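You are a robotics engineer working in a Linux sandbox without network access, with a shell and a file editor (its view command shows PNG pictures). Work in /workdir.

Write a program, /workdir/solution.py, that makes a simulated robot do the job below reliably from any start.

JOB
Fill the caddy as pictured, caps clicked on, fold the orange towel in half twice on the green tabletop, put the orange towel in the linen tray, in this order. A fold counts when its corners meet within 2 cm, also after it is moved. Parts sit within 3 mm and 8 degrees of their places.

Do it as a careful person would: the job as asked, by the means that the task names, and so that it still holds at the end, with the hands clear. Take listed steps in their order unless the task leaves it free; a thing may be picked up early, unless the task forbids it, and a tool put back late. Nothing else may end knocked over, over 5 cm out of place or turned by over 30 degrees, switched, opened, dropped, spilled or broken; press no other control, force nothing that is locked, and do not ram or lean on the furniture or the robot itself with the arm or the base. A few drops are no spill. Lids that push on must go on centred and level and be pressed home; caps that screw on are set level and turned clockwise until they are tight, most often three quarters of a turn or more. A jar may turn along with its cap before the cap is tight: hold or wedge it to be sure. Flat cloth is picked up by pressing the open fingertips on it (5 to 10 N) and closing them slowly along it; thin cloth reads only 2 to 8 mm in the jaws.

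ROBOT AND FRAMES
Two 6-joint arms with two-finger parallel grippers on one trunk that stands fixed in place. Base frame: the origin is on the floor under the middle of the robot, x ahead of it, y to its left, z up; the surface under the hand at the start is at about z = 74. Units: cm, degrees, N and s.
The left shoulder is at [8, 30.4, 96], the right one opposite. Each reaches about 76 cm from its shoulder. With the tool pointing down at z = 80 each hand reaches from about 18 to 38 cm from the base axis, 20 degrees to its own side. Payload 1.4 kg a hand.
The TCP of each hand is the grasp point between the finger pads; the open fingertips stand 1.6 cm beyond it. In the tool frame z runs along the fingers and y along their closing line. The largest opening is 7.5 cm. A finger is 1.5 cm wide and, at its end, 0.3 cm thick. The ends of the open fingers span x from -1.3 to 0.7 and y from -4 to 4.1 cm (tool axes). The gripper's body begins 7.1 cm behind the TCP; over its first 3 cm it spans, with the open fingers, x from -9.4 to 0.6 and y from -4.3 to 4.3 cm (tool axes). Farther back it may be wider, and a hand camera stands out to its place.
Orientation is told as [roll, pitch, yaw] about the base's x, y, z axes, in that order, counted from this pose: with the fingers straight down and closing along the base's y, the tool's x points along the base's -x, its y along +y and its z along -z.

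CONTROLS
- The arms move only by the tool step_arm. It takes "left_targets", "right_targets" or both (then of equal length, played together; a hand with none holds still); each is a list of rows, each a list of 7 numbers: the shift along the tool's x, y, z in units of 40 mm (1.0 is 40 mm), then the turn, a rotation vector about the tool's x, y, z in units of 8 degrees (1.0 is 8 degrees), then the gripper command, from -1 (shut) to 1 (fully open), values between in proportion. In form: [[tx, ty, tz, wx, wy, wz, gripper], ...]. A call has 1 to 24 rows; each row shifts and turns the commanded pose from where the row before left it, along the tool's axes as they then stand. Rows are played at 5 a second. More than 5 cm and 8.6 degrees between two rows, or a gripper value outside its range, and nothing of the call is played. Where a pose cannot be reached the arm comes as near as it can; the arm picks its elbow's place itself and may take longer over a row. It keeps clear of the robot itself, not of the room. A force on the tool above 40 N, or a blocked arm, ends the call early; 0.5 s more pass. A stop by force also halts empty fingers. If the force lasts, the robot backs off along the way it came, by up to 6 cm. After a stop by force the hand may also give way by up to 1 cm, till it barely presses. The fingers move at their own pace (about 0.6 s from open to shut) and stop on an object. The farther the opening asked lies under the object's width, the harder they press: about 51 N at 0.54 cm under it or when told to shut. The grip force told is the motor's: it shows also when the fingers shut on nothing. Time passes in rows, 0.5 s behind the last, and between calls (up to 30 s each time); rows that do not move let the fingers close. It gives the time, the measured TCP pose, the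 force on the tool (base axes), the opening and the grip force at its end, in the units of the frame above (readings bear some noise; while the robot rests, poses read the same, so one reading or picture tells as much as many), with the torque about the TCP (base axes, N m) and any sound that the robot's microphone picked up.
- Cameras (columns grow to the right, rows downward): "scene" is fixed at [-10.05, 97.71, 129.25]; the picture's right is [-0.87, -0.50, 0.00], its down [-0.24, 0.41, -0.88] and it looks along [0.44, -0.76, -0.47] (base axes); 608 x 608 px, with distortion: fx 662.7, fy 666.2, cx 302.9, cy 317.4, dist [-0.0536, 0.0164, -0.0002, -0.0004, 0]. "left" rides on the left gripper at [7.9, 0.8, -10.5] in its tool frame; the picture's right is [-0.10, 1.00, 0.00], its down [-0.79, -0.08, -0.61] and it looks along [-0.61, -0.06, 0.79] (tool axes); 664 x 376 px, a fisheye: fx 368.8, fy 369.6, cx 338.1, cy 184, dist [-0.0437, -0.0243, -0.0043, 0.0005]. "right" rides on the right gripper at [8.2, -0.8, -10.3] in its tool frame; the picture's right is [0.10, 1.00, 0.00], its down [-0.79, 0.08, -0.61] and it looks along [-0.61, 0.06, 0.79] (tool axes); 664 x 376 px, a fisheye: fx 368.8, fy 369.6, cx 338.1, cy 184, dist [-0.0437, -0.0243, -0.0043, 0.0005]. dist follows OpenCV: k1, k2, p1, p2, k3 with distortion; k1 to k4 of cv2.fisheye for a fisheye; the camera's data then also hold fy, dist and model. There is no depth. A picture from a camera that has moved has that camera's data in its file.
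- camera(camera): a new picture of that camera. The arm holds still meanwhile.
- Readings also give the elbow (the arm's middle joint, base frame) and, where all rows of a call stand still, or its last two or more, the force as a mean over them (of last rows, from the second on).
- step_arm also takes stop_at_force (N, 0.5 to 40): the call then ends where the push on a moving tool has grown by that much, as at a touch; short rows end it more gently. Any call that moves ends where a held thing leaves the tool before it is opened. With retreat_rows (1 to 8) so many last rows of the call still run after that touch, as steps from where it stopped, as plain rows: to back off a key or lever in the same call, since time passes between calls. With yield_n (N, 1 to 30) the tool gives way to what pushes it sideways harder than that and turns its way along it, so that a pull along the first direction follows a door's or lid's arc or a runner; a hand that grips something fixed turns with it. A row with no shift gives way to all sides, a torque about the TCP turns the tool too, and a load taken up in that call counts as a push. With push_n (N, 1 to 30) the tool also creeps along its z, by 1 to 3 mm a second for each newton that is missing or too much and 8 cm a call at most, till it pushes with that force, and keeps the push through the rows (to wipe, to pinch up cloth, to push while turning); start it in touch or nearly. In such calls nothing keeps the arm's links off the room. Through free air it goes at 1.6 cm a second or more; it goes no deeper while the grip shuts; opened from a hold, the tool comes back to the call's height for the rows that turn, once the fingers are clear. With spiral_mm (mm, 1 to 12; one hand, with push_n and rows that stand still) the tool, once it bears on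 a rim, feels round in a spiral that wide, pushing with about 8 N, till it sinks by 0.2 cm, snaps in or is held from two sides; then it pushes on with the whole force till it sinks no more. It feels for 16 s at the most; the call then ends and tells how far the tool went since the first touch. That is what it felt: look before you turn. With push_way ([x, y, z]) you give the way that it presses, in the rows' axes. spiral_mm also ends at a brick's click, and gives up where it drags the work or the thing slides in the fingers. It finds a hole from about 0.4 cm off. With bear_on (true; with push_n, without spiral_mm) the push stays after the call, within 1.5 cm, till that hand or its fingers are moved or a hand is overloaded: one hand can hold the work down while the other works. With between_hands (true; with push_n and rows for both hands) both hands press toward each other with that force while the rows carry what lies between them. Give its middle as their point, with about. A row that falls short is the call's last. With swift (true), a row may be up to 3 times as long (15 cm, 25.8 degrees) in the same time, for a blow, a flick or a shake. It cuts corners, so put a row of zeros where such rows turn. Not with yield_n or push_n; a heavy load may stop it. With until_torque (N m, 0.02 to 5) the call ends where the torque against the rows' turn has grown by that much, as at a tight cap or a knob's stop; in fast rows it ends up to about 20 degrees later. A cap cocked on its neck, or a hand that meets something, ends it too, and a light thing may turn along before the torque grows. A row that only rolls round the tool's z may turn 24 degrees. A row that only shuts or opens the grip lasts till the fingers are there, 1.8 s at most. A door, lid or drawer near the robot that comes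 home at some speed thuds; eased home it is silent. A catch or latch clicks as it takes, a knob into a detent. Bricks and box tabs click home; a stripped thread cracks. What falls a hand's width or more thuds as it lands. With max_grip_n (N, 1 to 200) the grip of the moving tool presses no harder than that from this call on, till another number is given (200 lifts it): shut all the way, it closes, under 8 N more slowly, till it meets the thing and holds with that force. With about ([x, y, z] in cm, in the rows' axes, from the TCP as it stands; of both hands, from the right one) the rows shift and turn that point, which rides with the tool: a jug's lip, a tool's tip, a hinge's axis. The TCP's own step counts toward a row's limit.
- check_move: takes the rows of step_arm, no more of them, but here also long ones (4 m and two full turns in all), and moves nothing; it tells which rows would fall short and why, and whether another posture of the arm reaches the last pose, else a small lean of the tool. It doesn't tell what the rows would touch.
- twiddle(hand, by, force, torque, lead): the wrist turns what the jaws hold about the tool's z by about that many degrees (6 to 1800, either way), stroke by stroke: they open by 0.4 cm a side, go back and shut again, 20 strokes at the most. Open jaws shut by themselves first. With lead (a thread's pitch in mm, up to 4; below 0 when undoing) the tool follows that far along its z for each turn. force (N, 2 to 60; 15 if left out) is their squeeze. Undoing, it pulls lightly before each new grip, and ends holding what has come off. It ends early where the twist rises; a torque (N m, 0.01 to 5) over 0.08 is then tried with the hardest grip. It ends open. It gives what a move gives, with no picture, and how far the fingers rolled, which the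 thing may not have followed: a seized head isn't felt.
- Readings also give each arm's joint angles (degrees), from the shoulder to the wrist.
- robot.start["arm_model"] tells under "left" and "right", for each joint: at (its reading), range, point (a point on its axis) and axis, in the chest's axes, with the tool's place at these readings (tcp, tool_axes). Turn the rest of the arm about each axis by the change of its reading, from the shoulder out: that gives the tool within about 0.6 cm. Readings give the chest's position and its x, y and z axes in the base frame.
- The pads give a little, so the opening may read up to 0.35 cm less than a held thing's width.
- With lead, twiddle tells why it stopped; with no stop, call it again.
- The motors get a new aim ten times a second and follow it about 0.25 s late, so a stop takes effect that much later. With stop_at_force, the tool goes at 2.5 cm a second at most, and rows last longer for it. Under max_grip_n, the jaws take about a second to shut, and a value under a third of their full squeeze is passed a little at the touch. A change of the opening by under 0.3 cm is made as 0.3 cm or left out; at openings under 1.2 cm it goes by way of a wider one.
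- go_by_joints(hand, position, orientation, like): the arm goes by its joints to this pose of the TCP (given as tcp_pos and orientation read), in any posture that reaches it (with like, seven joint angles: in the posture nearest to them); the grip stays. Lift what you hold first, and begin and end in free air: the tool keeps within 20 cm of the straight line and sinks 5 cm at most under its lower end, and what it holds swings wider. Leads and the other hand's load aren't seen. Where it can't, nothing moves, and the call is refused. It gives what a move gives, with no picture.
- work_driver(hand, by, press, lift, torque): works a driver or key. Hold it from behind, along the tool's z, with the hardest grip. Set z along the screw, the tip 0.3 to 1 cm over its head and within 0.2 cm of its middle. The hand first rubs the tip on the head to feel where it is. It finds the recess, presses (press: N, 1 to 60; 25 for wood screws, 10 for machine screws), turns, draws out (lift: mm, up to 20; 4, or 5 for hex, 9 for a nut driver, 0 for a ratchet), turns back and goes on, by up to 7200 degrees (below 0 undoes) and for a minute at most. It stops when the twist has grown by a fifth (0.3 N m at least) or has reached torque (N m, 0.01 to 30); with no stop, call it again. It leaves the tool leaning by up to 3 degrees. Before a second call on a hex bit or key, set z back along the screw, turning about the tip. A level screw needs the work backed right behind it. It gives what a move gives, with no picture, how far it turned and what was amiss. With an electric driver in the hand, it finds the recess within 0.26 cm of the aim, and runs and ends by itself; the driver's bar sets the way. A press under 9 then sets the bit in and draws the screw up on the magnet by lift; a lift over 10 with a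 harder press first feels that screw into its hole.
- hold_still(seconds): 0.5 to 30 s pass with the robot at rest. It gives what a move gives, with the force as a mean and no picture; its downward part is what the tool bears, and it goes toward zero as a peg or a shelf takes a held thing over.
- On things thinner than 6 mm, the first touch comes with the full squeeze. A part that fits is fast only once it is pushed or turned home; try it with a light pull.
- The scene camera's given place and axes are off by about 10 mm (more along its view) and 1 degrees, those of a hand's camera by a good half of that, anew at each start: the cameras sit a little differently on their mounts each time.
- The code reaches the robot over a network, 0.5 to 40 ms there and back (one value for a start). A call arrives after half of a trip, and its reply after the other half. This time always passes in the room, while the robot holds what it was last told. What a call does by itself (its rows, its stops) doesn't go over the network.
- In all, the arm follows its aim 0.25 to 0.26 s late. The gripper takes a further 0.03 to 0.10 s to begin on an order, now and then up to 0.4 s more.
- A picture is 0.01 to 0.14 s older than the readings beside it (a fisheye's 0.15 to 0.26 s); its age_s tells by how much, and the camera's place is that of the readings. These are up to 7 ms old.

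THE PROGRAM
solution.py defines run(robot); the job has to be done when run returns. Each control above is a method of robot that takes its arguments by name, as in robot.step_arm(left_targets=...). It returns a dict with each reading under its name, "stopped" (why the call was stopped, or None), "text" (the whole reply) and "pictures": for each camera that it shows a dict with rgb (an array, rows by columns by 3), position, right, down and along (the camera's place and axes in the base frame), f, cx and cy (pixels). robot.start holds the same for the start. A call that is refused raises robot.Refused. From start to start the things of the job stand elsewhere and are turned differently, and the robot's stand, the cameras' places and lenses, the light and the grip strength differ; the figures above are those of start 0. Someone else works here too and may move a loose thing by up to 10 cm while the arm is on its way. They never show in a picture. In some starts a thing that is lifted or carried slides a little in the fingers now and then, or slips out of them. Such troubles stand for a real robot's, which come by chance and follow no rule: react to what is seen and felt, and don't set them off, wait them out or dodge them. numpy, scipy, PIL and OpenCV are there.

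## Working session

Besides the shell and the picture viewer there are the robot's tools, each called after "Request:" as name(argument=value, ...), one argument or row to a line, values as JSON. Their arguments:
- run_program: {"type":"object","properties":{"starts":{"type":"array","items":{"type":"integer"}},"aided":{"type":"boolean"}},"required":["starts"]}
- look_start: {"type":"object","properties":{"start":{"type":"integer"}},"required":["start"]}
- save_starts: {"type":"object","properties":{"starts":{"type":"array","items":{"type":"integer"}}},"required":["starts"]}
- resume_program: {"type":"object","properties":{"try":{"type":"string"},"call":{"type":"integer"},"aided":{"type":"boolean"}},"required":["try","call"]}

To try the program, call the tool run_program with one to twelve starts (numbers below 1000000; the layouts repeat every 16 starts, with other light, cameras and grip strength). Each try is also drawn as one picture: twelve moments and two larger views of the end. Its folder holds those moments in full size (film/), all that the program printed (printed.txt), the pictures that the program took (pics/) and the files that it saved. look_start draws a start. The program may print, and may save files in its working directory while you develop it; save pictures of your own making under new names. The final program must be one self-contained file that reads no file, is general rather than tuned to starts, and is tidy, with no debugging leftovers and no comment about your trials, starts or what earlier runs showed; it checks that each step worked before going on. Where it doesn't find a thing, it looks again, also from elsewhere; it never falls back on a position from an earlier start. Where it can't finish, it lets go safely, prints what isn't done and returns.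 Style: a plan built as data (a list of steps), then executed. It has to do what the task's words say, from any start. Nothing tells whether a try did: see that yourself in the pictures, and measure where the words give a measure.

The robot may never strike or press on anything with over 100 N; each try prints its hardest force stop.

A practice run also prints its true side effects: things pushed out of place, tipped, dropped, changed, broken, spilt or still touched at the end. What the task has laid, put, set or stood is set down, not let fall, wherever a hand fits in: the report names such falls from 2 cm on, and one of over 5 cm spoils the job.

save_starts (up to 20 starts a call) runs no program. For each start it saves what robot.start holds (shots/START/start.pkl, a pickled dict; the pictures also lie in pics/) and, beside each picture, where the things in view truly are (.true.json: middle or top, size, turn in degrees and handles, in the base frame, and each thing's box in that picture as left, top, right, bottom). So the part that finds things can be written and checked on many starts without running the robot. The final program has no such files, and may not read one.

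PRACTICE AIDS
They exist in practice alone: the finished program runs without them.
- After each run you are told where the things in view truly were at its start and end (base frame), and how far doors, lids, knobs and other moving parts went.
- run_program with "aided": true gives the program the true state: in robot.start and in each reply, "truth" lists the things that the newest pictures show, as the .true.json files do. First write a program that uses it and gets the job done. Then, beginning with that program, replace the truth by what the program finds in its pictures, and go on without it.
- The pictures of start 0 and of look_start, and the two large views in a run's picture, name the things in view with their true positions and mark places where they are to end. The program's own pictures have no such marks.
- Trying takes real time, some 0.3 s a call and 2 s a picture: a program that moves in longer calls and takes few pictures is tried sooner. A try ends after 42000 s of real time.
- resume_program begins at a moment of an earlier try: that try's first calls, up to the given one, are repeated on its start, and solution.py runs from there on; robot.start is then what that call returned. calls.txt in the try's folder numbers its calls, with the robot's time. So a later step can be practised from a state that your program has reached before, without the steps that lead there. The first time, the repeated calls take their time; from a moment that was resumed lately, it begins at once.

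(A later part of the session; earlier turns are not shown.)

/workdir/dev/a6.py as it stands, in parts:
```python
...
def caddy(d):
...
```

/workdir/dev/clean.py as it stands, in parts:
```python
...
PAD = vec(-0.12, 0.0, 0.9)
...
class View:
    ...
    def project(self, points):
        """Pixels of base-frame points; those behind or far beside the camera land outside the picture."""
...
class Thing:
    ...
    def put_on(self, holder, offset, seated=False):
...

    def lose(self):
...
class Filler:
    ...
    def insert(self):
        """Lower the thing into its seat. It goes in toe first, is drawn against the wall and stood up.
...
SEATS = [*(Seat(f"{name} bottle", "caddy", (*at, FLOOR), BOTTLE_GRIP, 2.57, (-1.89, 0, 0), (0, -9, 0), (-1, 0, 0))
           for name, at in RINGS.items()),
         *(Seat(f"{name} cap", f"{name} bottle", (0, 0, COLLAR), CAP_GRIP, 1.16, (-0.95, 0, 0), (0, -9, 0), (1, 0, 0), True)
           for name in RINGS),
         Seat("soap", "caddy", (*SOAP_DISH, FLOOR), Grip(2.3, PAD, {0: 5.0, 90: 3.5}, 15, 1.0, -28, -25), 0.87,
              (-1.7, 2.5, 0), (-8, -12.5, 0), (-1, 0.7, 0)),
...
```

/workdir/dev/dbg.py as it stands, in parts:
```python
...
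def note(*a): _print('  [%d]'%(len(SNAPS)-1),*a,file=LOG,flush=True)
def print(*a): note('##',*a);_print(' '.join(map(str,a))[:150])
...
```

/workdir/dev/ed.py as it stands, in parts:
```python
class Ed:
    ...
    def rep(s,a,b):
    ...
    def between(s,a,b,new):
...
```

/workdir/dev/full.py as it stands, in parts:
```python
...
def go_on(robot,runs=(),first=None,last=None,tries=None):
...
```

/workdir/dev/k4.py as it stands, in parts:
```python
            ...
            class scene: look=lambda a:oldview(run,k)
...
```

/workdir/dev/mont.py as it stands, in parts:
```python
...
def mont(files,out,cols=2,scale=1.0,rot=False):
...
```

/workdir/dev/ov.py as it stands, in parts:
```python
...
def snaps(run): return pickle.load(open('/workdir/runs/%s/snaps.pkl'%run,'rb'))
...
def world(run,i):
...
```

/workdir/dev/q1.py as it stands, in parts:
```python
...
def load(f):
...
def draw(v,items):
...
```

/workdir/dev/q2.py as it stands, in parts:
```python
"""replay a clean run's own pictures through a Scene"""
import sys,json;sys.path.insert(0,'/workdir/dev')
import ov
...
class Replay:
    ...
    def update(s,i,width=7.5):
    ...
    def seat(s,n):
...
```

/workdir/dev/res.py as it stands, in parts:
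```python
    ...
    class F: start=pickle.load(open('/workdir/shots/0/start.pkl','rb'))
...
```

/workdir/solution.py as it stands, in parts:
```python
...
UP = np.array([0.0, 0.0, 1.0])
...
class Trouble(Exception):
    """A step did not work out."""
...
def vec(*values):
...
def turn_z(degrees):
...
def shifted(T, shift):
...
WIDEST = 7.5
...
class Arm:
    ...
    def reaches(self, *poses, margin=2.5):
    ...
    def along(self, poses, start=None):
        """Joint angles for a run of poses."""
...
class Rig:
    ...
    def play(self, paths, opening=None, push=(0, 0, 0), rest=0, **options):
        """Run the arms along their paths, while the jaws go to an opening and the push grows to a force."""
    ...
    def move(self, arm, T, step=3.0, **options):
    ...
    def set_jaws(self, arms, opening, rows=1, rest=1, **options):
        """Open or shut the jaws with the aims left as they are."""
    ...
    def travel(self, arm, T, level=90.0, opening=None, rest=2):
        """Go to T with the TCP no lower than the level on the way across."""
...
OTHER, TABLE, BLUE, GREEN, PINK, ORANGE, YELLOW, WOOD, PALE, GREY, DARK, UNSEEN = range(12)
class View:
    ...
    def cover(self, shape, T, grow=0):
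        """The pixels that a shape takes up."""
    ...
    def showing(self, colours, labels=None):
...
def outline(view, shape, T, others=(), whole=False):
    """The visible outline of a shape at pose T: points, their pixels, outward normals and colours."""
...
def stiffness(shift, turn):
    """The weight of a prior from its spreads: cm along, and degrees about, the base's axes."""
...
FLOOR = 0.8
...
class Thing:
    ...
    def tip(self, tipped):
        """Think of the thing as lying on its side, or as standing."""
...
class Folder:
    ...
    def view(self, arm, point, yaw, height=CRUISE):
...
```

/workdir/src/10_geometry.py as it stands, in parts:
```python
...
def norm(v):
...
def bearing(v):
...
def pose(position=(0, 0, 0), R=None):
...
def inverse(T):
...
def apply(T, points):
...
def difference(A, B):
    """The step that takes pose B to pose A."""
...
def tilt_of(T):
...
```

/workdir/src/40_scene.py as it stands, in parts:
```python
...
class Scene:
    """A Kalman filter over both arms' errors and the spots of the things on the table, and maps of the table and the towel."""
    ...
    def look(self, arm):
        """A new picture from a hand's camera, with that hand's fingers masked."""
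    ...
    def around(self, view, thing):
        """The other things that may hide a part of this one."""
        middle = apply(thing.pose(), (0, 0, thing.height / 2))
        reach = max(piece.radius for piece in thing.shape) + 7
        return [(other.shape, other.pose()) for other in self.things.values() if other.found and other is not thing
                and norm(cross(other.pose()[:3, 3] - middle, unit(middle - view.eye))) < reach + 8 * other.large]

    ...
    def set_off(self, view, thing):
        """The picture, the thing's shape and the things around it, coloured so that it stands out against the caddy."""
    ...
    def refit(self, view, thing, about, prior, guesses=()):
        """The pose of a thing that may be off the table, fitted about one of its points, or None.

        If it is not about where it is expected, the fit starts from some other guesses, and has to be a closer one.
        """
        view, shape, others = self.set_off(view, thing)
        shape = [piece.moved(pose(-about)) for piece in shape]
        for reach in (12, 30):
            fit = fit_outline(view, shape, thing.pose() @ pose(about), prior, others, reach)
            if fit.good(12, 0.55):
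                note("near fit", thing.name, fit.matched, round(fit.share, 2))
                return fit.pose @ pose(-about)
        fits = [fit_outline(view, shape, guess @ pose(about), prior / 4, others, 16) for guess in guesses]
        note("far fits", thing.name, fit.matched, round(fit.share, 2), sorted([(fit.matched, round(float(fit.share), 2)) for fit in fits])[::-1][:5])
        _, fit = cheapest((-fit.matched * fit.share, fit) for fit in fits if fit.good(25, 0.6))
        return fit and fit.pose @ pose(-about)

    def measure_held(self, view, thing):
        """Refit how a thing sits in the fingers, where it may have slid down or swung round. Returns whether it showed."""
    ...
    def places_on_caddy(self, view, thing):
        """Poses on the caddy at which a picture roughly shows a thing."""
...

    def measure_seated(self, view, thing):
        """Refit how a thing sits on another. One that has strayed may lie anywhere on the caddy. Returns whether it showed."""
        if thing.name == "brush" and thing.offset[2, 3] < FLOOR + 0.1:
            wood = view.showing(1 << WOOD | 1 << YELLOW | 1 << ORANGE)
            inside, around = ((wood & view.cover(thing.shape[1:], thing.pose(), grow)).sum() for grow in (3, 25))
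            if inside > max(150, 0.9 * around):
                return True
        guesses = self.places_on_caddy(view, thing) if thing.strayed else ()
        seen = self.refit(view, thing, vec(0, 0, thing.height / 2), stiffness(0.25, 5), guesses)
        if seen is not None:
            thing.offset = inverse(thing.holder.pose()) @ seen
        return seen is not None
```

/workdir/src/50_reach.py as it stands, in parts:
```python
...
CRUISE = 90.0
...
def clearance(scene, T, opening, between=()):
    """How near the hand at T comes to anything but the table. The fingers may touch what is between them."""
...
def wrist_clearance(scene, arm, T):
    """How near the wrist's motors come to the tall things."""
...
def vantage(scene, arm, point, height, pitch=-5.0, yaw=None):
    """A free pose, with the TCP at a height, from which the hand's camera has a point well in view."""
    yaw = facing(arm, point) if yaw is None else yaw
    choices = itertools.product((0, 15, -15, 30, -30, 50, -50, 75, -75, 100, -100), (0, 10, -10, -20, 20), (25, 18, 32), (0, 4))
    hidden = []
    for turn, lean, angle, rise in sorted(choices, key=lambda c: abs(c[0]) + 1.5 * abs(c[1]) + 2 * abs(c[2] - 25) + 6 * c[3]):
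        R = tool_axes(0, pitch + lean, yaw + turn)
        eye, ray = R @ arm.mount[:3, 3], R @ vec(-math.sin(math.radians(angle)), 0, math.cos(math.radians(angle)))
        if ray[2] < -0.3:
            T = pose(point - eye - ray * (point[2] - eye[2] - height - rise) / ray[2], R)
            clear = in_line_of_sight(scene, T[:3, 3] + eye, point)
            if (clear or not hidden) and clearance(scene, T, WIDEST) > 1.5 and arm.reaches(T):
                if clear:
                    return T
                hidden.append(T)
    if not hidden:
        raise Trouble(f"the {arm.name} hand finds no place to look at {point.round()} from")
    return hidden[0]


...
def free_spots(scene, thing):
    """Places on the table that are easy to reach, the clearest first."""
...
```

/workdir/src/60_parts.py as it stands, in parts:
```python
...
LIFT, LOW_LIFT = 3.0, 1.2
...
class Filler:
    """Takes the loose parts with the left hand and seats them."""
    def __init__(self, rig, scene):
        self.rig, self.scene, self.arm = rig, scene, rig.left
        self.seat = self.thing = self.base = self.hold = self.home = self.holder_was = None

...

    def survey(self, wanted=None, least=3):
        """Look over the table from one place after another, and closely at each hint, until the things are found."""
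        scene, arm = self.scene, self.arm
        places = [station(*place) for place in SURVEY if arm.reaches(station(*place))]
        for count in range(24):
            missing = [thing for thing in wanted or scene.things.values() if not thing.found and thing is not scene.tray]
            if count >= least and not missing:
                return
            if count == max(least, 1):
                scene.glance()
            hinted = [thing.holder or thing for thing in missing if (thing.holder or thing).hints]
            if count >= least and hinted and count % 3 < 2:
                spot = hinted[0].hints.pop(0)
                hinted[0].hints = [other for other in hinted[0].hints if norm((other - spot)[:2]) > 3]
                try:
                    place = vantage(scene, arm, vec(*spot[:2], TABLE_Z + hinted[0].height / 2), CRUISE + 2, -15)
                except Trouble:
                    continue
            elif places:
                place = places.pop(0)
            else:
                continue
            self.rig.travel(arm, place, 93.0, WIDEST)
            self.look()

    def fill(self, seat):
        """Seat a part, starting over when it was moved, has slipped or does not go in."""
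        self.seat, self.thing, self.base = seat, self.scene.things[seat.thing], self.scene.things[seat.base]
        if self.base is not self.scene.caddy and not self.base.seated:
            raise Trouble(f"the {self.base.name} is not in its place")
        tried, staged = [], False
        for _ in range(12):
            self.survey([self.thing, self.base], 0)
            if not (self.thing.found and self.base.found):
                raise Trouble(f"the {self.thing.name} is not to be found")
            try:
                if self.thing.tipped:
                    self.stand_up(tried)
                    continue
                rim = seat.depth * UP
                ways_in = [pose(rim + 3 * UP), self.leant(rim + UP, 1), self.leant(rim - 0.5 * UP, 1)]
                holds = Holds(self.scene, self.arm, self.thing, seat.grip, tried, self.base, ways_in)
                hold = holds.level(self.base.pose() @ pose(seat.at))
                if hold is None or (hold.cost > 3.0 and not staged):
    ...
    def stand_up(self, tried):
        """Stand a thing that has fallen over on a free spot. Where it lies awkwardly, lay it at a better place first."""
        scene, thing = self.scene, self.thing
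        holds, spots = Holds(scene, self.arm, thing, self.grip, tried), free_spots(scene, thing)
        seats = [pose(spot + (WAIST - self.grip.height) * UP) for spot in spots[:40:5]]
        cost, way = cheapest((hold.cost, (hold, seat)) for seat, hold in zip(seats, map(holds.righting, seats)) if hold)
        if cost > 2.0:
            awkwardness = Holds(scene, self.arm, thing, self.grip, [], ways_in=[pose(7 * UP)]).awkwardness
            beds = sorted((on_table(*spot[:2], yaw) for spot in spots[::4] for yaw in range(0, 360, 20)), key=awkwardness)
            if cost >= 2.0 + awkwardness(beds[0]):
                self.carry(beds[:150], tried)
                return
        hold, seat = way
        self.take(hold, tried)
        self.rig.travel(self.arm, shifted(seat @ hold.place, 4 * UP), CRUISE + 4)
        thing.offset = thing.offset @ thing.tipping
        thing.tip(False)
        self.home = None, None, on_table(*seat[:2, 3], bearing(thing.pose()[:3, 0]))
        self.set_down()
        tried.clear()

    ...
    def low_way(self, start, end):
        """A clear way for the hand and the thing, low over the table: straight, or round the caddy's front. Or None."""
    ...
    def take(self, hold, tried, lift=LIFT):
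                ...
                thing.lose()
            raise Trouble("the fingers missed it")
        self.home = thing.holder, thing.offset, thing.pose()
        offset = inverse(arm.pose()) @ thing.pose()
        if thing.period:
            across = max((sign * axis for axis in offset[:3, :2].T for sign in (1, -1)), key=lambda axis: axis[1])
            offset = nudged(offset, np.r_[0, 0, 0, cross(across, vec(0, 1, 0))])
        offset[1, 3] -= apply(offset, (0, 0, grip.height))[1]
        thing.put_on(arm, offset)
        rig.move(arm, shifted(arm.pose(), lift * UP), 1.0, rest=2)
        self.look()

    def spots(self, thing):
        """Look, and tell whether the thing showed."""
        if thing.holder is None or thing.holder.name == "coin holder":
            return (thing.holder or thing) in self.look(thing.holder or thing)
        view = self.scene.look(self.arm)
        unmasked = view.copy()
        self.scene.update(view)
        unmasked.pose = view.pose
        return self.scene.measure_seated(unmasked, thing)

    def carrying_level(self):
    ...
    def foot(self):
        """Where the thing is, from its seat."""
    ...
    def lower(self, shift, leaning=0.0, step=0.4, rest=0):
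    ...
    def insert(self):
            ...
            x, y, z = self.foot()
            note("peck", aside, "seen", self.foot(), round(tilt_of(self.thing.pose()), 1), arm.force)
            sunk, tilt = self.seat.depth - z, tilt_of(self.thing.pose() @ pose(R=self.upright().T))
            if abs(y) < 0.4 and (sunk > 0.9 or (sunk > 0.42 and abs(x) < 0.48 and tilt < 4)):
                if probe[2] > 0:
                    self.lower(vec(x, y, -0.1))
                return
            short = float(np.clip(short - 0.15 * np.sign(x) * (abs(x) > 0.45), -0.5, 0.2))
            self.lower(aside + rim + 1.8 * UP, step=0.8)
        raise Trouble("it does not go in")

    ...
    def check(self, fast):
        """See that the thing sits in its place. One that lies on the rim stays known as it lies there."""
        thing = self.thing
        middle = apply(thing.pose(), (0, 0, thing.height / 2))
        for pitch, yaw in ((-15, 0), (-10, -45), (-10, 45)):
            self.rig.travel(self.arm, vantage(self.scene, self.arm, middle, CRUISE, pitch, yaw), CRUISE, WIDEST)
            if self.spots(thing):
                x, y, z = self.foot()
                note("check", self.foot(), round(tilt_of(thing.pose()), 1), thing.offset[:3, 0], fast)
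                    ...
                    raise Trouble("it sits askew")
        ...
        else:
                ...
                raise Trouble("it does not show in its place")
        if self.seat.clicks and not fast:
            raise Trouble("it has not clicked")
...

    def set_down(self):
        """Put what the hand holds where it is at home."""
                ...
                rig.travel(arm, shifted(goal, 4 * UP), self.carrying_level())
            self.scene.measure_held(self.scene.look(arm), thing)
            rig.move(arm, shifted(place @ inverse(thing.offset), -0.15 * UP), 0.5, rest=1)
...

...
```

View /workdir/v/m.png

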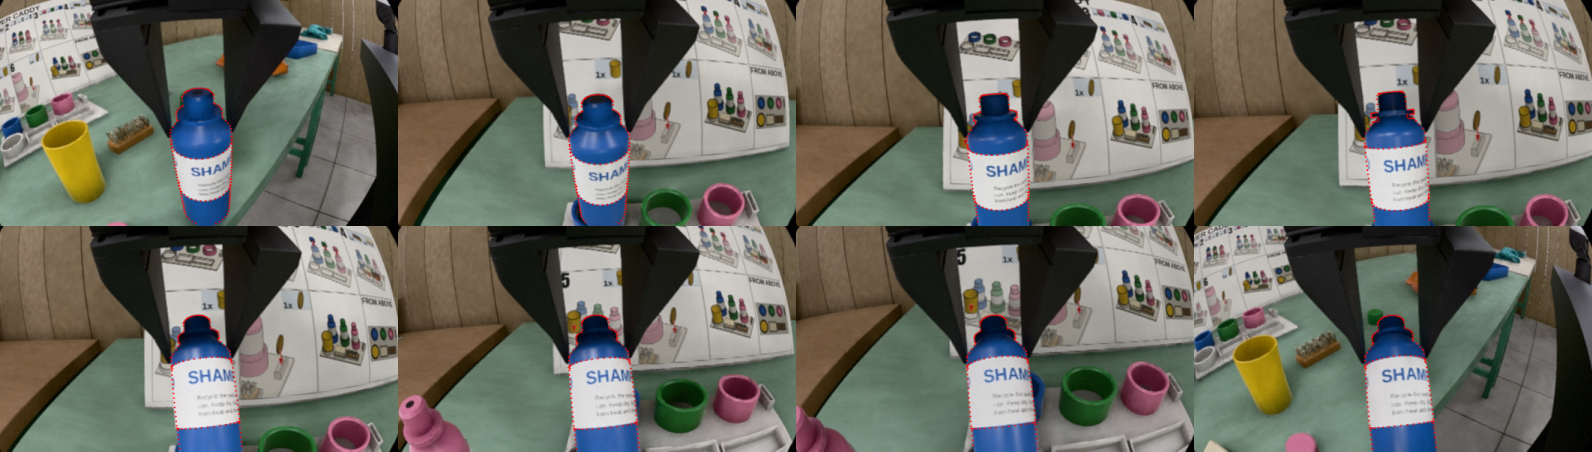

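```bash
cd /workdir && cat > dev/q3.py <<'P'
import sys;sys.path.insert(0,'/workdir/dev')
from q2 import *
import time
ov.note=lambda *a:print('      ',*a)
ims=[]
def trial(R,name,k,idx):
    sc=R.sc;t=sc.things[name]
    for i in idx:
        if 'left' not in R.F[i]: continue
        t.lose();t.put_on(sc.caddy,pose(SEATS[k].at));u=R.update(i);t0=time.time();ok=sc.measure_seated(u,t)
        print(name,i,ok,t.offset[:3,3]-SEATS[k].at,round(tilt_of(t.offset),1),round(bearing(t.offset[:3,0])),'dist',round(norm(u.eye-t.pose()[:3,3])),round(time.time()-t0,1))
        im=draw(u,[(sc.set_off(u,t)[1],t.pose(),(0,0,255) if ok else (255,255,0))]);x,y=(np.array([663,375])-u.project(t.pose()[:3,3])).astype(int);x=np.clip(x,110,553);y=np.clip(y,65,310);ims.append(cv2.resize(im[y-65:y+65,x-110:x+110],(664,376)))
    t.lose()
for run,first,name,k,idx in (('101_start140',(0,1,2),'soap',6,(62,74,76,77,84)),('101_start148',(0,1,2),'soap',6,(55,57,58)),('101_start137',(0,1,2),'brush',7,(64,70,72,73))):
    R=Replay(run);print(run)
    for i in first: R.update(i)
    R.seat(k);trial(R,name,k,idx)
mont(ims,'/workdir/v/m.png',4,0.6)
P
python3 dev/q3.py
cat > dev/q4.py <<'P'
import sys;sys.path.insert(0,'/workdir/dev')
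from ov import *
import collections
S=collections.defaultdict(list)
for f in sorted(glob.glob('/workdir/runs/*/snaps.pkl')):
    if int(f.split('/')[-2][:3])<70 or not os.path.getsize(f): continue
    try: sn=pickle.load(open(f,'rb'))
    except Exception: continue
    for name in sn[0]['things'] if sn else []:
        for held,g in itertools.groupby(sn,lambda s:s['things'][name][0]=='left'):
            g=list(g)
            if held and len(g)>1:
                O=[s['things'][name][1] for s in g];P=[apply(inverse(o),PAD) for o in O]
                S[name.split()[-1]].append((P[1][2]-P[0][2],norm(P[1]-P[0]),max(math.degrees(norm(difference(o,O[0])[3:])) for o in O)))
for k,v in S.items():
    v=np.array(v);print(k,len(v),'dz',np.percentile(v[:,0],(0,10,50,90,97,100)),'d',np.percentile(v[:,1],(50,90,97,100)),'turn',np.percentile(v[:,2],(50,90,97,100)))
P
python3 dev/q4.py
```

```text
101_start140
       far fits soap 0 0.0 [(13, 0.41), (8, 0.47), (7, 0.25)]
soap 62 False [0. 0. 0.] 0.0 0 dist 30 0.3
       near fit soap 40 0.89
soap 74 True [0.01 0.05 0.15] 0.2 -2 dist 32 0.0
       near fit soap 28 0.72
soap 76 True [0.06 0.09 0.09] 0.2 -2 dist 34 0.0
       near fit soap 41 0.95
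soap 77 True [0.03 0.08 0.09] 1.9 -1 dist 38 0.0
       near fit soap 40 0.83
soap 84 True [-0.04 -0.07  0.14] 4.5 -2 dist 44 0.0
101_start148
       near fit soap 39 0.81
soap 55 True [-0.11  0.07 -0.  ] 1.0 2 dist 33 0.0
       near fit soap 20 0.77
soap 57 True [-0.09  0.11 -0.01] 0.5 1 dist 36 0.0
       near fit soap 34 0.97
soap 58 True [-0.08  0.1  -0.04] 1.0 1 dist 40 0.0
101_start137
       far fits brush 0 0.0 []
brush 64 False [0. 0. 0.] 0.0 0 dist 42 0.1
brush 70 True [0. 0. 0.] 0.0 0 dist 32 0.0
       far fits brush 0 0.0 [(0, 0.0)]
brush 72 False [0. 0. 0.] 0.0 0 dist 52 0.2
brush 73 True [0. 0. 0.] 0.0 0 dist 44 0.0
bottle 150 dz [-0.05  0.02  0.11  0.35  3.72  4.02] d [0.14 0.51 3.72 4.02] turn [ 1.44  4.12 90.1  90.45]
mug 48 dz [-0.21 -0.09 -0.    1.05  3.23  3.27] d [0.13 1.08 3.23 3.27] turn [ 2.18 30.21 87.22 88.14]
cap 103 dz [-0.08 -0.01  0.08  0.17  0.2   0.27] d [0.16 0.25 0.32 0.37] turn [1.56 2.26 2.43 2.8 ]
soap 41 dz [-0.13 -0.08 -0.02  0.03  0.04  0.06] d [0.06 0.15 0.18 0.19] turn [1.83 4.53 6.38 7.03]
brush 49 dz [-0.14 -0.11 -0.03  0.02  0.05  0.07] d [0.07 0.16 0.18 0.21] turn [1.29 2.26 2.85 3.1 ]
holder 62 dz [-0.03  0.06  0.15  0.29  0.31  0.42] d [0.24 0.37 0.45 0.52] turn [0.85 1.96 2.5  5.29]
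coin 35 dz [-0.02  0.    0.    0.    0.    0.03] d [0.   0.   0.03 0.09] turn [0.79 1.48 1.85 4.12]
```

View /workdir/v/m.png

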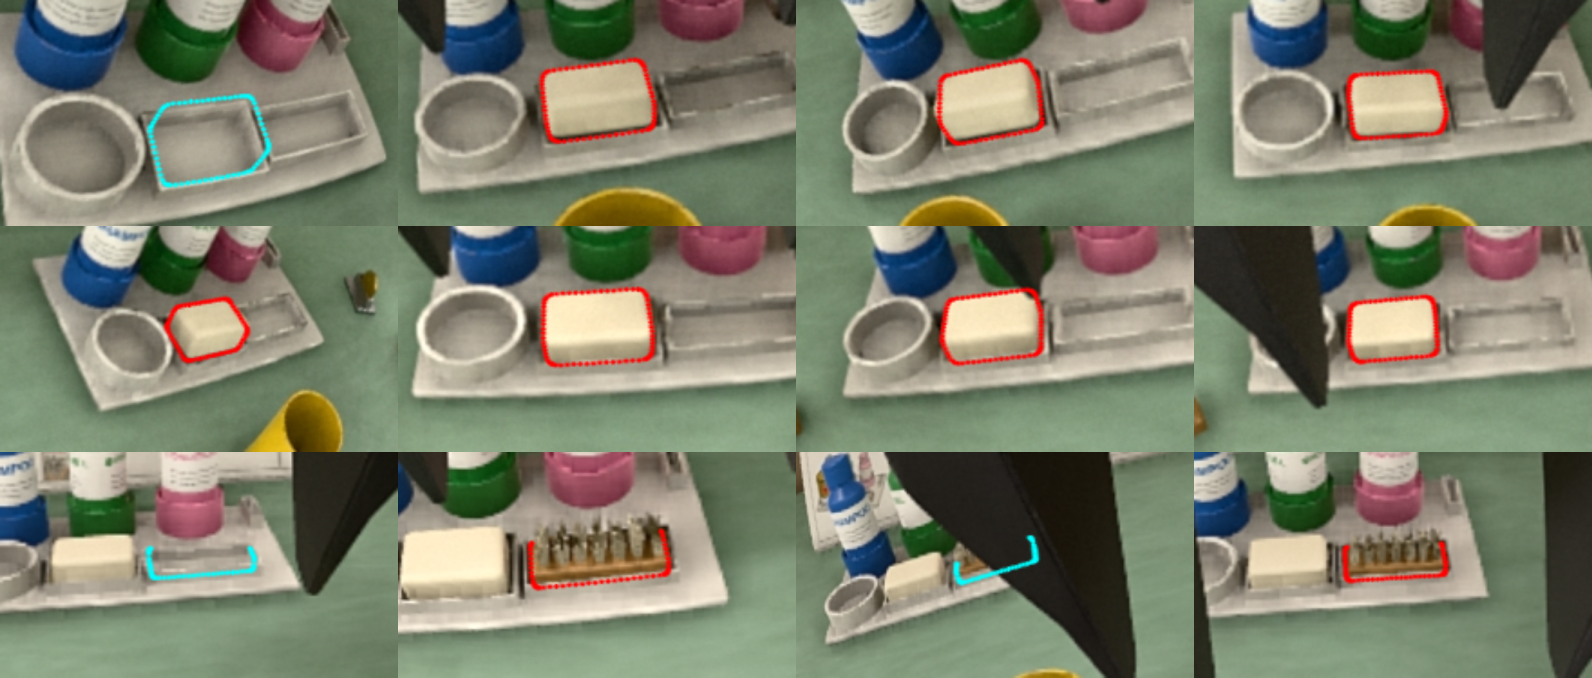

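```bash
cd /workdir && python3 - <<'P'
import sys;sys.path.insert(0,'dev')
from ed import Ed
with Ed('src/40_scene.py') as e:
    e.between("    def measure_seated(self, view, thing):",None,'''    def measure_seated(self, view, thing, roam):
        """Refit how a thing sits on another, or with roam, how it lies anywhere on the caddy. Returns whether it showed."""
        if thing.name == "brush" and thing.offset[2, 3] == FLOOR:
            wood = view.showing(1 << WOOD | 1 << YELLOW | 1 << ORANGE)
            inside, around = ((wood & view.cover(thing.shape[1:], thing.pose(), grow)).sum() for grow in (3, 25))
            in_dish = inside > max(150, 0.9 * around)
            if in_dish or not roam:
                return in_dish
        guesses = self.places_on_caddy(view, thing) if roam else ()
        seen = self.refit(view, thing, vec(0, 0, thing.height / 2), stiffness(0.25, 5), guesses)
        if seen is not None:
            thing.offset = inverse(thing.holder.pose()) @ seen
        return seen is not None
''')
    e.rep("""                note("near fit", thing.name, fit.matched, round(fit.share, 2))
""","")
with Ed('src/50_reach.py') as e:
    e.rep("if ray[2] < -0.3:","if ray[2] < -0.48:")
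with Ed('src/60_parts.py') as e:
    e.rep("self.hold = self.home = self.holder_was = None","self.hold = self.gripped = self.home = self.holder_was = None")
    e.rep('''    def survey(self, wanted=None, least=3):''','''    def has_slid(self):
        return norm(apply(self.thing.offset @ inverse(self.gripped), PAD) - PAD) > 0.8

    def has_swung(self):
        return math.degrees(norm(difference(self.thing.offset, self.gripped)[3:])) > 14

    def survey(self, wanted=None, least=3):''')
    e.rep('''    def fill(self, seat):''','''    def locate(self):
        """Find the thing and its base. What has strayed and is not on the table may have fallen on the caddy."""
        thing = self.thing
        self.survey([thing, self.base], 0)
        if thing.strayed and self.base.found and not thing.found:
            thing.tip(False)
            thing.put_on(self.base, pose(self.seat.at))
            if not self.shows(roam=True):
                thing.lose()
        if not (thing.found and self.base.found):
            raise Trouble(f"the {thing.name} is not to be found")

    def fill(self, seat):'''.replace("            thing.tip(False)\n",""))
    e.rep('''            self.survey([self.thing, self.base], 0)
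            if not (self.thing.found and self.base.found):
                raise Trouble(f"the {self.thing.name} is not to be found")
''','''            self.locate()
''')
    e.rep('''        thing.put_on(arm, offset)
        rig.move(arm, shifted(arm.pose(), lift * UP), 1.0, rest=2)
        self.look()

    def spots(self, thing):''','''        thing.put_on(arm, offset)
        self.gripped = offset
        rig.move(arm, shifted(arm.pose(), lift * UP), 1.0, rest=2)
        self.look()
        note("in hand", apply(thing.offset @ inverse(offset), PAD) - PAD, np.degrees(difference(thing.offset, offset)[3:]))
        if self.has_slid():
            raise Trouble("it has slid in the fingers")

    def spots(self, thing, roam=True):''')
    e.rep('''        return self.scene.measure_seated(unmasked, thing)
''','''        return self.scene.measure_seated(unmasked, thing, roam)

    def shows(self, roam):
        """Look for the thing from one side after another, and tell whether it showed."""
        middle = apply(self.thing.pose(), (0, 0, self.thing.height / 2))
        for pitch, yaw in ((-15, 0), (-10, -45), (-10, 45)):
            self.rig.travel(self.arm, vantage(self.scene, self.arm, middle, CRUISE, pitch, yaw), CRUISE, WIDEST)
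            if self.spots(self.thing, roam):
                return True
        return False
''')
    e.rep('''            self.lower(aside + rim + 1.8 * UP, step=0.8)
''','''            if self.has_swung():
                break
            self.lower(aside + rim + 1.8 * UP, step=0.8)
''')
    e.between('''        middle = apply(thing.pose(), (0, 0, thing.height / 2))
        for pitch, yaw in ((-15, 0)''','''        if self.seat.clicks and not fast:''','''        if self.shows(roam=False):
            x, y, z = self.foot()
            note("check", self.foot(), round(tilt_of(thing.pose()), 1), thing.offset[:3, 0], fast)
            astray = math.hypot(x, y) > 0.35 + 0.3 * self.seat.depth or z > 0.2 + 0.23 * self.seat.depth
            if not fast and (astray or tilt_of(thing.pose()) > 6):
                raise Trouble("it sits askew")
        elif not fast:
            raise Trouble("it does not show in its place")
''')
    e.between('''    def set_down(self):''','''            self.scene.measure_held(self.scene.look(arm), thing)''','''    def resting_place(self):
        """The thing's home or, if it has swung in the fingers so that the hand has no room there, a free spot."""
        scene, arm, (holder, _, home) = self.scene, self.arm, self.home
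        spots = [home[:3, 3], *free_spots(scene, self.thing)[:40:5]] if holder is None and self.has_swung() else []
        for spot, turn in itertools.product(spots, (0, 30, -30, 60, -60, 90, -90)):
            place = pose(spot, turn_z(turn) @ home[:3, :3])
            T = place @ inverse(self.thing.offset)
            if arm.reaches(T, shifted(T, 4 * UP)) and min(clearance(scene, T, arm.width), wrist_clearance(scene, arm, T)) > 0.5:
                return place
        return home

    def set_down(self):
        """Put what the hand holds at its resting place."""
        rig, arm, thing = self.rig, self.arm, self.thing
        (holder, offset, _), place = self.home, self.resting_place()
        try:
            goal = place @ inverse(thing.offset)
            way = self.low_way(arm.pose(), goal)
            if way and not arm.adrift:
                rig.play({arm: arm.along(way)}, rest=2)
            elif arm.adrift or norm(difference(goal, arm.pose())[:2]) > 1.2:
                rig.travel(arm, shifted(goal, 4 * UP), self.carrying_level())
''')
    e.rep("        thing.offset = thing.offset @ thing.tipping\n","        self.gripped = thing.offset = thing.offset @ thing.tipping\n")
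P
cat > dev/slip_test.py <<'P'
DONE=set();BLIND=[0]
_take3,_insert3,_held3=Filler.take,Filler.insert,Scene.measure_held
def _take4(self,hold,tried,lift=LIFT):
    n=self.thing.name
    if n in DONE or n not in ('blue bottle','green bottle'): return _take3(self,hold,tried,lift)
    DONE.add(n);rig,arm,t=self.rig,self.arm,self.thing;sj,po=rig.set_jaws,t.put_on
    def sj2(*a,**k): rig.move(arm,shifted(arm.pose(),1.6*UP),0.5,rest=2);del rig.set_jaws;sj(*a,**k)
    def po2(h,o,*a):
        if h is arm: o[:]=o@pose(1.6*UP);del t.put_on
        po(h,o,*a)
    rig.set_jaws,t.put_on=sj2,po2;BLIND[0]=3*(n=='green bottle');note('TEST slide',n)
    try: _take3(self,hold,tried,lift)
    finally: vars(rig).pop('set_jaws',0);vars(t).pop('put_on',0)
def _held4(self,view,thing):
    BLIND[0]-=1
    if BLIND[0]>=0: return False
    ok=_held3(self,view,thing);o=thing.offset;note('held',ok,apply(inverse(o),PAD),round(math.degrees(math.atan2(o[0,2],-o[2,2])),1));return ok
def _insert4(self):
    n=self.thing.name
    if n in DONE or n not in ('pink bottle','soap','brush','mug'): return _insert3(self)
    DONE.add(n);rng=np.random.default_rng(int(abs(self.arm.q[0])*1000));s=rng.uniform(-1,1,3)*(0.7,1.3,0)-(0.3,0,0) if n in('soap','brush') else vec(0,0,0)
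    note('TEST drop',n,s);self.lower(s+(self.seat.depth+1.8)*UP,rest=2);self.rig.set_jaws([self.arm],self.arm.width+0.8,rest=3);self.arm.width=0;raise Trouble('dropped')
Filler.take,Filler.insert,Scene.measure_held=_take4,_insert4,_held4
_ms=Scene.measure_seated
def _ms2(self,view,t,roam):
    ok=_ms(self,view,t,roam);note('seated?',t.name,roam,ok,t.offset[:3,3],round(tilt_of(t.offset),1),round(bearing(t.offset[:3,0])))
    im=np.ascontiguousarray(view.rgb[...,::-1].astype(np.uint8))
    for x in outline(view,t.shape,t.pose())[1]: cv2.circle(im,tuple(np.rint(x*16).astype(int)),10,(0,0,255) if ok else (255,255,0),-1,cv2.LINE_AA,4)
    cv2.imwrite('o%03d.jpg'%view.number,im[::-1,::-1]);return ok
Scene.measure_seated=_ms2
def run(robot):
    SEATS[:]=[s for s in SEATS if 'cap' not in s.thing];go_on(robot,last='seat the coin')
P
dev/build.sh dev/dbg.py dev/res.py dev/tdbg.py dev/full.py dev/slip_test.py && sed -i 's/for count in range(24):/for count in range(24 if wanted is None else 5):/' solution.py; python3 -m pyflakes solution.py 2>/dev/null | head; sed -i 's/sc.measure_seated(u,t)/sc.measure_seated(u,t,True)/' dev/q3.py; python3 dev/q3.py | grep -v fits | head -20
```

```text
101_start140
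soap 62 False [0. 0. 0.] 0.0 0 dist 30 0.3
soap 74 True [0.01 0.05 0.15] 0.2 -2 dist 32 0.0
soap 76 True [0.06 0.09 0.09] 0.2 -2 dist 34 0.0
soap 77 True [0.03 0.08 0.09] 1.9 -1 dist 38 0.0
soap 84 True [-0.04 -0.07  0.14] 4.5 -2 dist 44 0.0
101_start148
soap 55 True [-0.11  0.07 -0.  ] 1.0 2 dist 33 0.0
soap 57 True [-0.09  0.11 -0.01] 0.5 1 dist 36 0.0
soap 58 True [-0.08  0.1  -0.04] 1.0 1 dist 40 0.0
101_start137
brush 64 False [0. 0. 0.] 0.0 0 dist 42 0.1
brush 70 True [0. 0. 0.] 0.0 0 dist 32 0.0
brush 72 False [0. 0. 0.] 0.0 0 dist 52 0.2
brush 73 True [0. 0. 0.] 0.0 0 dist 44 0.0
```

```bash
cd /workdir && cat > dev/q5.py <<'P'
"""old logged held views: does the wide refit ever jump falsely?"""
import sys;sys.path.insert(0,'/workdir/dev')
import ov
from ov import *
from multiprocessing import Pool
def one(run):
    out=[];log=[];ov.note=lambda *a:log.append(a)
    for i,s in enumerate(snaps(run)):
        for name,t in s['things'].items():
            if t[0]=='left' and os.path.exists('/workdir/runs/%s/r%03d.png'%(run,i)):
                rig,sc,_=world(run,i);v=sc.look(rig.left);th=sc.things[name];o=th.offset;log.clear();ok=sc.measure_held(v,th)
                out.append((run,i,name,ok,bool(log),norm(apply(th.offset@inverse(o),PAD)-PAD),math.degrees(norm(difference(th.offset,o)[3:])),log[-1][2:] if log else None))
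    return out
if __name__=='__main__':
    runs=[f.split('/')[-2] for f in sorted(glob.glob('/workdir/runs/*/snaps.pkl')) if int(f.split('/')[-2][:3]) in (89,91,92,93,94,100) and os.path.getsize(f)]
    R=sum(Pool(os.cpu_count()).map(one,runs,1),[]);print(len(runs),len(R))
    import collections
    print(collections.Counter((r[2].split()[-1],r[3],r[4]) for r in R))
    for r in R:
        if r[4] and (r[3] or r[2]!='coin'): print(*r[:4],'%.2f %.1f'%r[5:7],r[7])
P
nproc; timeout 400 python3 dev/q5.py | cut -c1-220 | head -50
```

```text
2
22 1109
Counter({('bottle', True, False): 245, ('cap', True, False): 202, ('soap', True, False): 105, ('brush', True, False): 94, ('mug', True, False): 91, ('cap', False, True): 82, ('holder', True, False): 80, ('coin', True, Fa
089_start73 23 pink bottle False 0.00 0.0 (57, np.float64(0.54), [(59, 0.55), (58, 0.55), (58, 0.55), (57, 0.54), (54, 0.5)])
089_start73 24 pink bottle False 0.00 0.0 (49, np.float64(0.49), [(51, 0.52), (50, 0.52), (50, 0.51), (46, 0.46), (45, 0.45)])
089_start73 35 blue cap False 0.00 0.0 (6, np.float64(0.33), [(9, 0.39), (8, 0.24), (8, 0.21), (8, 0.21), (7, 0.33)])
089_start73 43 green cap False 0.00 0.0 (6, np.float64(0.3), [(11, 0.38), (10, 0.48), (10, 0.48), (10, 0.43), (9, 0.24)])
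089_start73 49 pink cap False 0.00 0.0 (14, np.float64(0.47), [(18, 0.58), (17, 0.61), (16, 0.59), (16, 0.57), (16, 0.57)])
089_start73 50 pink cap False 0.00 0.0 (14, np.float64(0.47), [(16, 0.5), (15, 0.48), (14, 0.48), (14, 0.47), (14, 0.47)])
089_start73 51 pink cap False 0.00 0.0 (9, np.float64(0.25), [(15, 0.38), (14, 0.36), (13, 0.35), (13, 0.34), (12, 0.32)])
089_start73 58 soap False 0.00 0.0 (11, np.float64(0.46), [(22, 0.61), (19, 0.56), (17, 0.53), (17, 0.52), (17, 0.49)])
089_start73 77 brush False 0.00 0.0 (0, 0.0, [(0, 0.0), (0, 0.0), (0, 0.0), (0, 0.0), (0, 0.0)])
089_start73 79 brush False 0.00 0.0 (0, 0.0, [(0, 0.0), (0, 0.0), (0, 0.0), (0, 0.0), (0, 0.0)])
089_start73 81 brush False 0.00 0.0 (0, 0.0, [(0, 0.0), (0, 0.0), (0, 0.0), (0, 0.0), (0, 0.0)])
089_start73 83 brush False 0.00 0.0 (0, 0.0, [(0, 0.0), (0, 0.0), (0, 0.0), (0, 0.0), (0, 0.0)])
089_start73 85 brush False 0.00 0.0 (9, 1.0, [(9, 1.0), (9, 1.0), (9, 1.0), (9, 1.0), (8, 1.0)])
089_start73 87 brush False 0.00 0.0 (0, 0.0, [(0, 0.0), (0, 0.0), (0, 0.0), (0, 0.0), (0, 0.0)])
089_start73 89 brush False 0.00 0.0 (9, 1.0, [(9, 1.0), (9, 1.0), (8, 1.0), (8, 1.0), (7, 1.0)])
089_start73 107 brush False 0.00 0.0 (0, 0.0, [(0, 0.0), (0, 0.0), (0, 0.0), (0, 0.0), (0, 0.0)])
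089_start73 109 brush False 0.00 0.0 (0, 0.0, [(9, 1.0), (8, 0.89), (8, 0.67), (7, 0.7), (7, 0.58)])
089_start76 25 pink bottle False 0.00 0.0 (41, np.float64(0.54), [(42, 0.55), (42, 0.54), (42, 0.54), (42, 0.54), (41, 0.53)])
089_start76 54 pink cap False 0.00 0.0 (10, np.float64(0.83), [(11, 0.79), (10, 0.71), (10, 0.71), (9, 0.64), (8, 0.53)])
089_start76 62 soap False 0.00 0.0 (8, np.float64(0.42), [(25, 0.43), (24, 0.69), (22, 0.67), (21, 0.64), (21, 0.64)])
089_start76 70 brush False 0.00 0.0 (0, 0.0, [(10, 1.0), (9, 1.0), (9, 0.82), (9, 0.75), (8, 0.73)])
089_start78 44 green cap False 0.00 0.0 (11, np.float64(0.79), [(16, 0.94), (15, 0.83), (14, 1.0), (14, 0.88), (13, 0.81)])
089_start78 45 green cap False 0.00 0.0 (11, 1.0, [(15, 1.0), (14, 1.0), (13, 1.0), (13, 1.0), (13, 1.0)])
089_start78 47 green cap False 0.00 0.0 (10, 1.0, [(14, 1.0), (14, 1.0), (13, 0.93), (12, 1.0), (12, 0.92)])
089_start78 91 brush False 0.00 0.0 (0, 0.0, [(0, 0.0), (0, 0.0), (0, 0.0), (0, 0.0), (0, 0.0)])
089_start78 97 mug False 0.00 0.0 (24, np.float64(0.49), [(28, 0.5), (27, 0.52), (26, 0.51), (26, 0.5), (26, 0.38)])
089_start79 8 blue bottle False 0.00 0.0 (25, np.float64(0.46), [(33, 0.57), (32, 0.55), (30, 0.57), (30, 0.56), (29, 0.55)])
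089_start79 16 green bottle True 0.68 40.2 (34, np.float64(0.55), [(39, 0.68), (35, 0.56), (34, 0.55), (34, 0.54), (34, 0.54)])
089_start79 32 blue cap False 0.00 0.0 (11, np.float64(0.73), [(12, 0.67), (12, 0.67), (11, 0.73), (11, 0.69), (10, 0.67)])
089_start79 33 blue cap False 0.00 0.0 (10, 1.0, [(10, 1.0), (10, 1.0), (10, 1.0), (9, 1.0), (9, 1.0)])
089_start79 40 green cap False 0.00 0.0 (11, np.float64(0.65), [(15, 0.83), (14, 0.82), (14, 0.61), (14, 0.44), (13, 0.87)])
089_start79 41 green cap False 0.00 0.0 (11, 1.0, [(12, 1.0), (11, 1.0), (11, 1.0), (11, 1.0), (11, 1.0)])
089_start79 57 soap False 0.00 0.0 (0, 0.0, [(12, 0.43), (9, 0.82), (8, 0.8), (8, 0.73), (8, 0.57)])
089_start79 65 brush False 0.00 0.0 (0, 0.0, [(0, 0.0), (0, 0.0), (0, 0.0), (0, 0.0), (0, 0.0)])
091_start108 51 pink cap False 0.00 0.0 (10, np.float64(0.91), [(12, 1.0), (12, 1.0), (12, 1.0), (12, 1.0), (12, 1.0)])
091_start108 58 soap False 0.00 0.0 (0, 0.0, [(7, 0.47), (7, 0.47), (7, 0.44), (6, 0.24), (5, 0.36)])
091_start108 59 soap False 0.00 0.0 (0, 0.0, [(15, 0.71), (13, 0.52), (13, 0.48), (12, 0.44), (12, 0.43)])
091_start108 67 brush False 0.00 0.0 (0, 0.0, [(0, 0.0), (0, 0.0), (0, 0.0), (0, 0.0), (0, 0.0)])
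091_start85 19 green bottle False 0.00 0.0 (50, np.float64(0.49), [(53, 0.5), (51, 0.51), (51, 0.5), (50, 0.51), (50, 0.5)])
091_start85 20 green bottle False 0.00 0.0 (50, np.float64(0.54), [(51, 0.55), (51, 0.54), (51, 0.54), (50, 0.54), (50, 0.54)])
091_start85 21 green bottle False 0.00 0.0 (45, np.float64(0.52), [(47, 0.55), (47, 0.55), (47, 0.55), (46, 0.52), (46, 0.52)])
091_start85 23 green bottle False 0.00 0.0 (38, np.float64(0.51), [(38, 0.5), (37, 0.5), (37, 0.49), (37, 0.49), (37, 0.49)])
091_start85 31 pink bottle False 0.00 0.0 (41, np.float64(0.53), [(42, 0.55), (42, 0.55), (41, 0.54), (41, 0.54), (41, 0.53)])
091_start85 41 blue cap False 0.00 0.0 (8, np.float64(0.4), [(11, 0.31), (11, 0.26), (10, 0.43), (10, 0.29), (10, 0.24)])
091_start85 48 green cap False 0.00 0.0 (13, np.float64(0.5), [(13, 0.52), (13, 0.5), (13, 0.48), (13, 0.48), (13, 0.48)])
091_start85 49 green cap False 0.00 0.0 (10, np.float64(0.37), [(20, 0.4), (19, 0.38), (14, 0.38), (12, 0.32), (12, 0.32)])
091_start85 57 pink cap False 0.00 0.0 (6, np.float64(0.23), [(9, 0.33), (8, 0.29), (8, 0.29), (8, 0.27), (7, 0.26)])
091_start85 58 pink cap False 0.00 0.0 (16, np.float64(0.53), [(19, 0.61), (19, 0.59), (17, 0.61), (17, 0.59), (17, 0.55)])
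```

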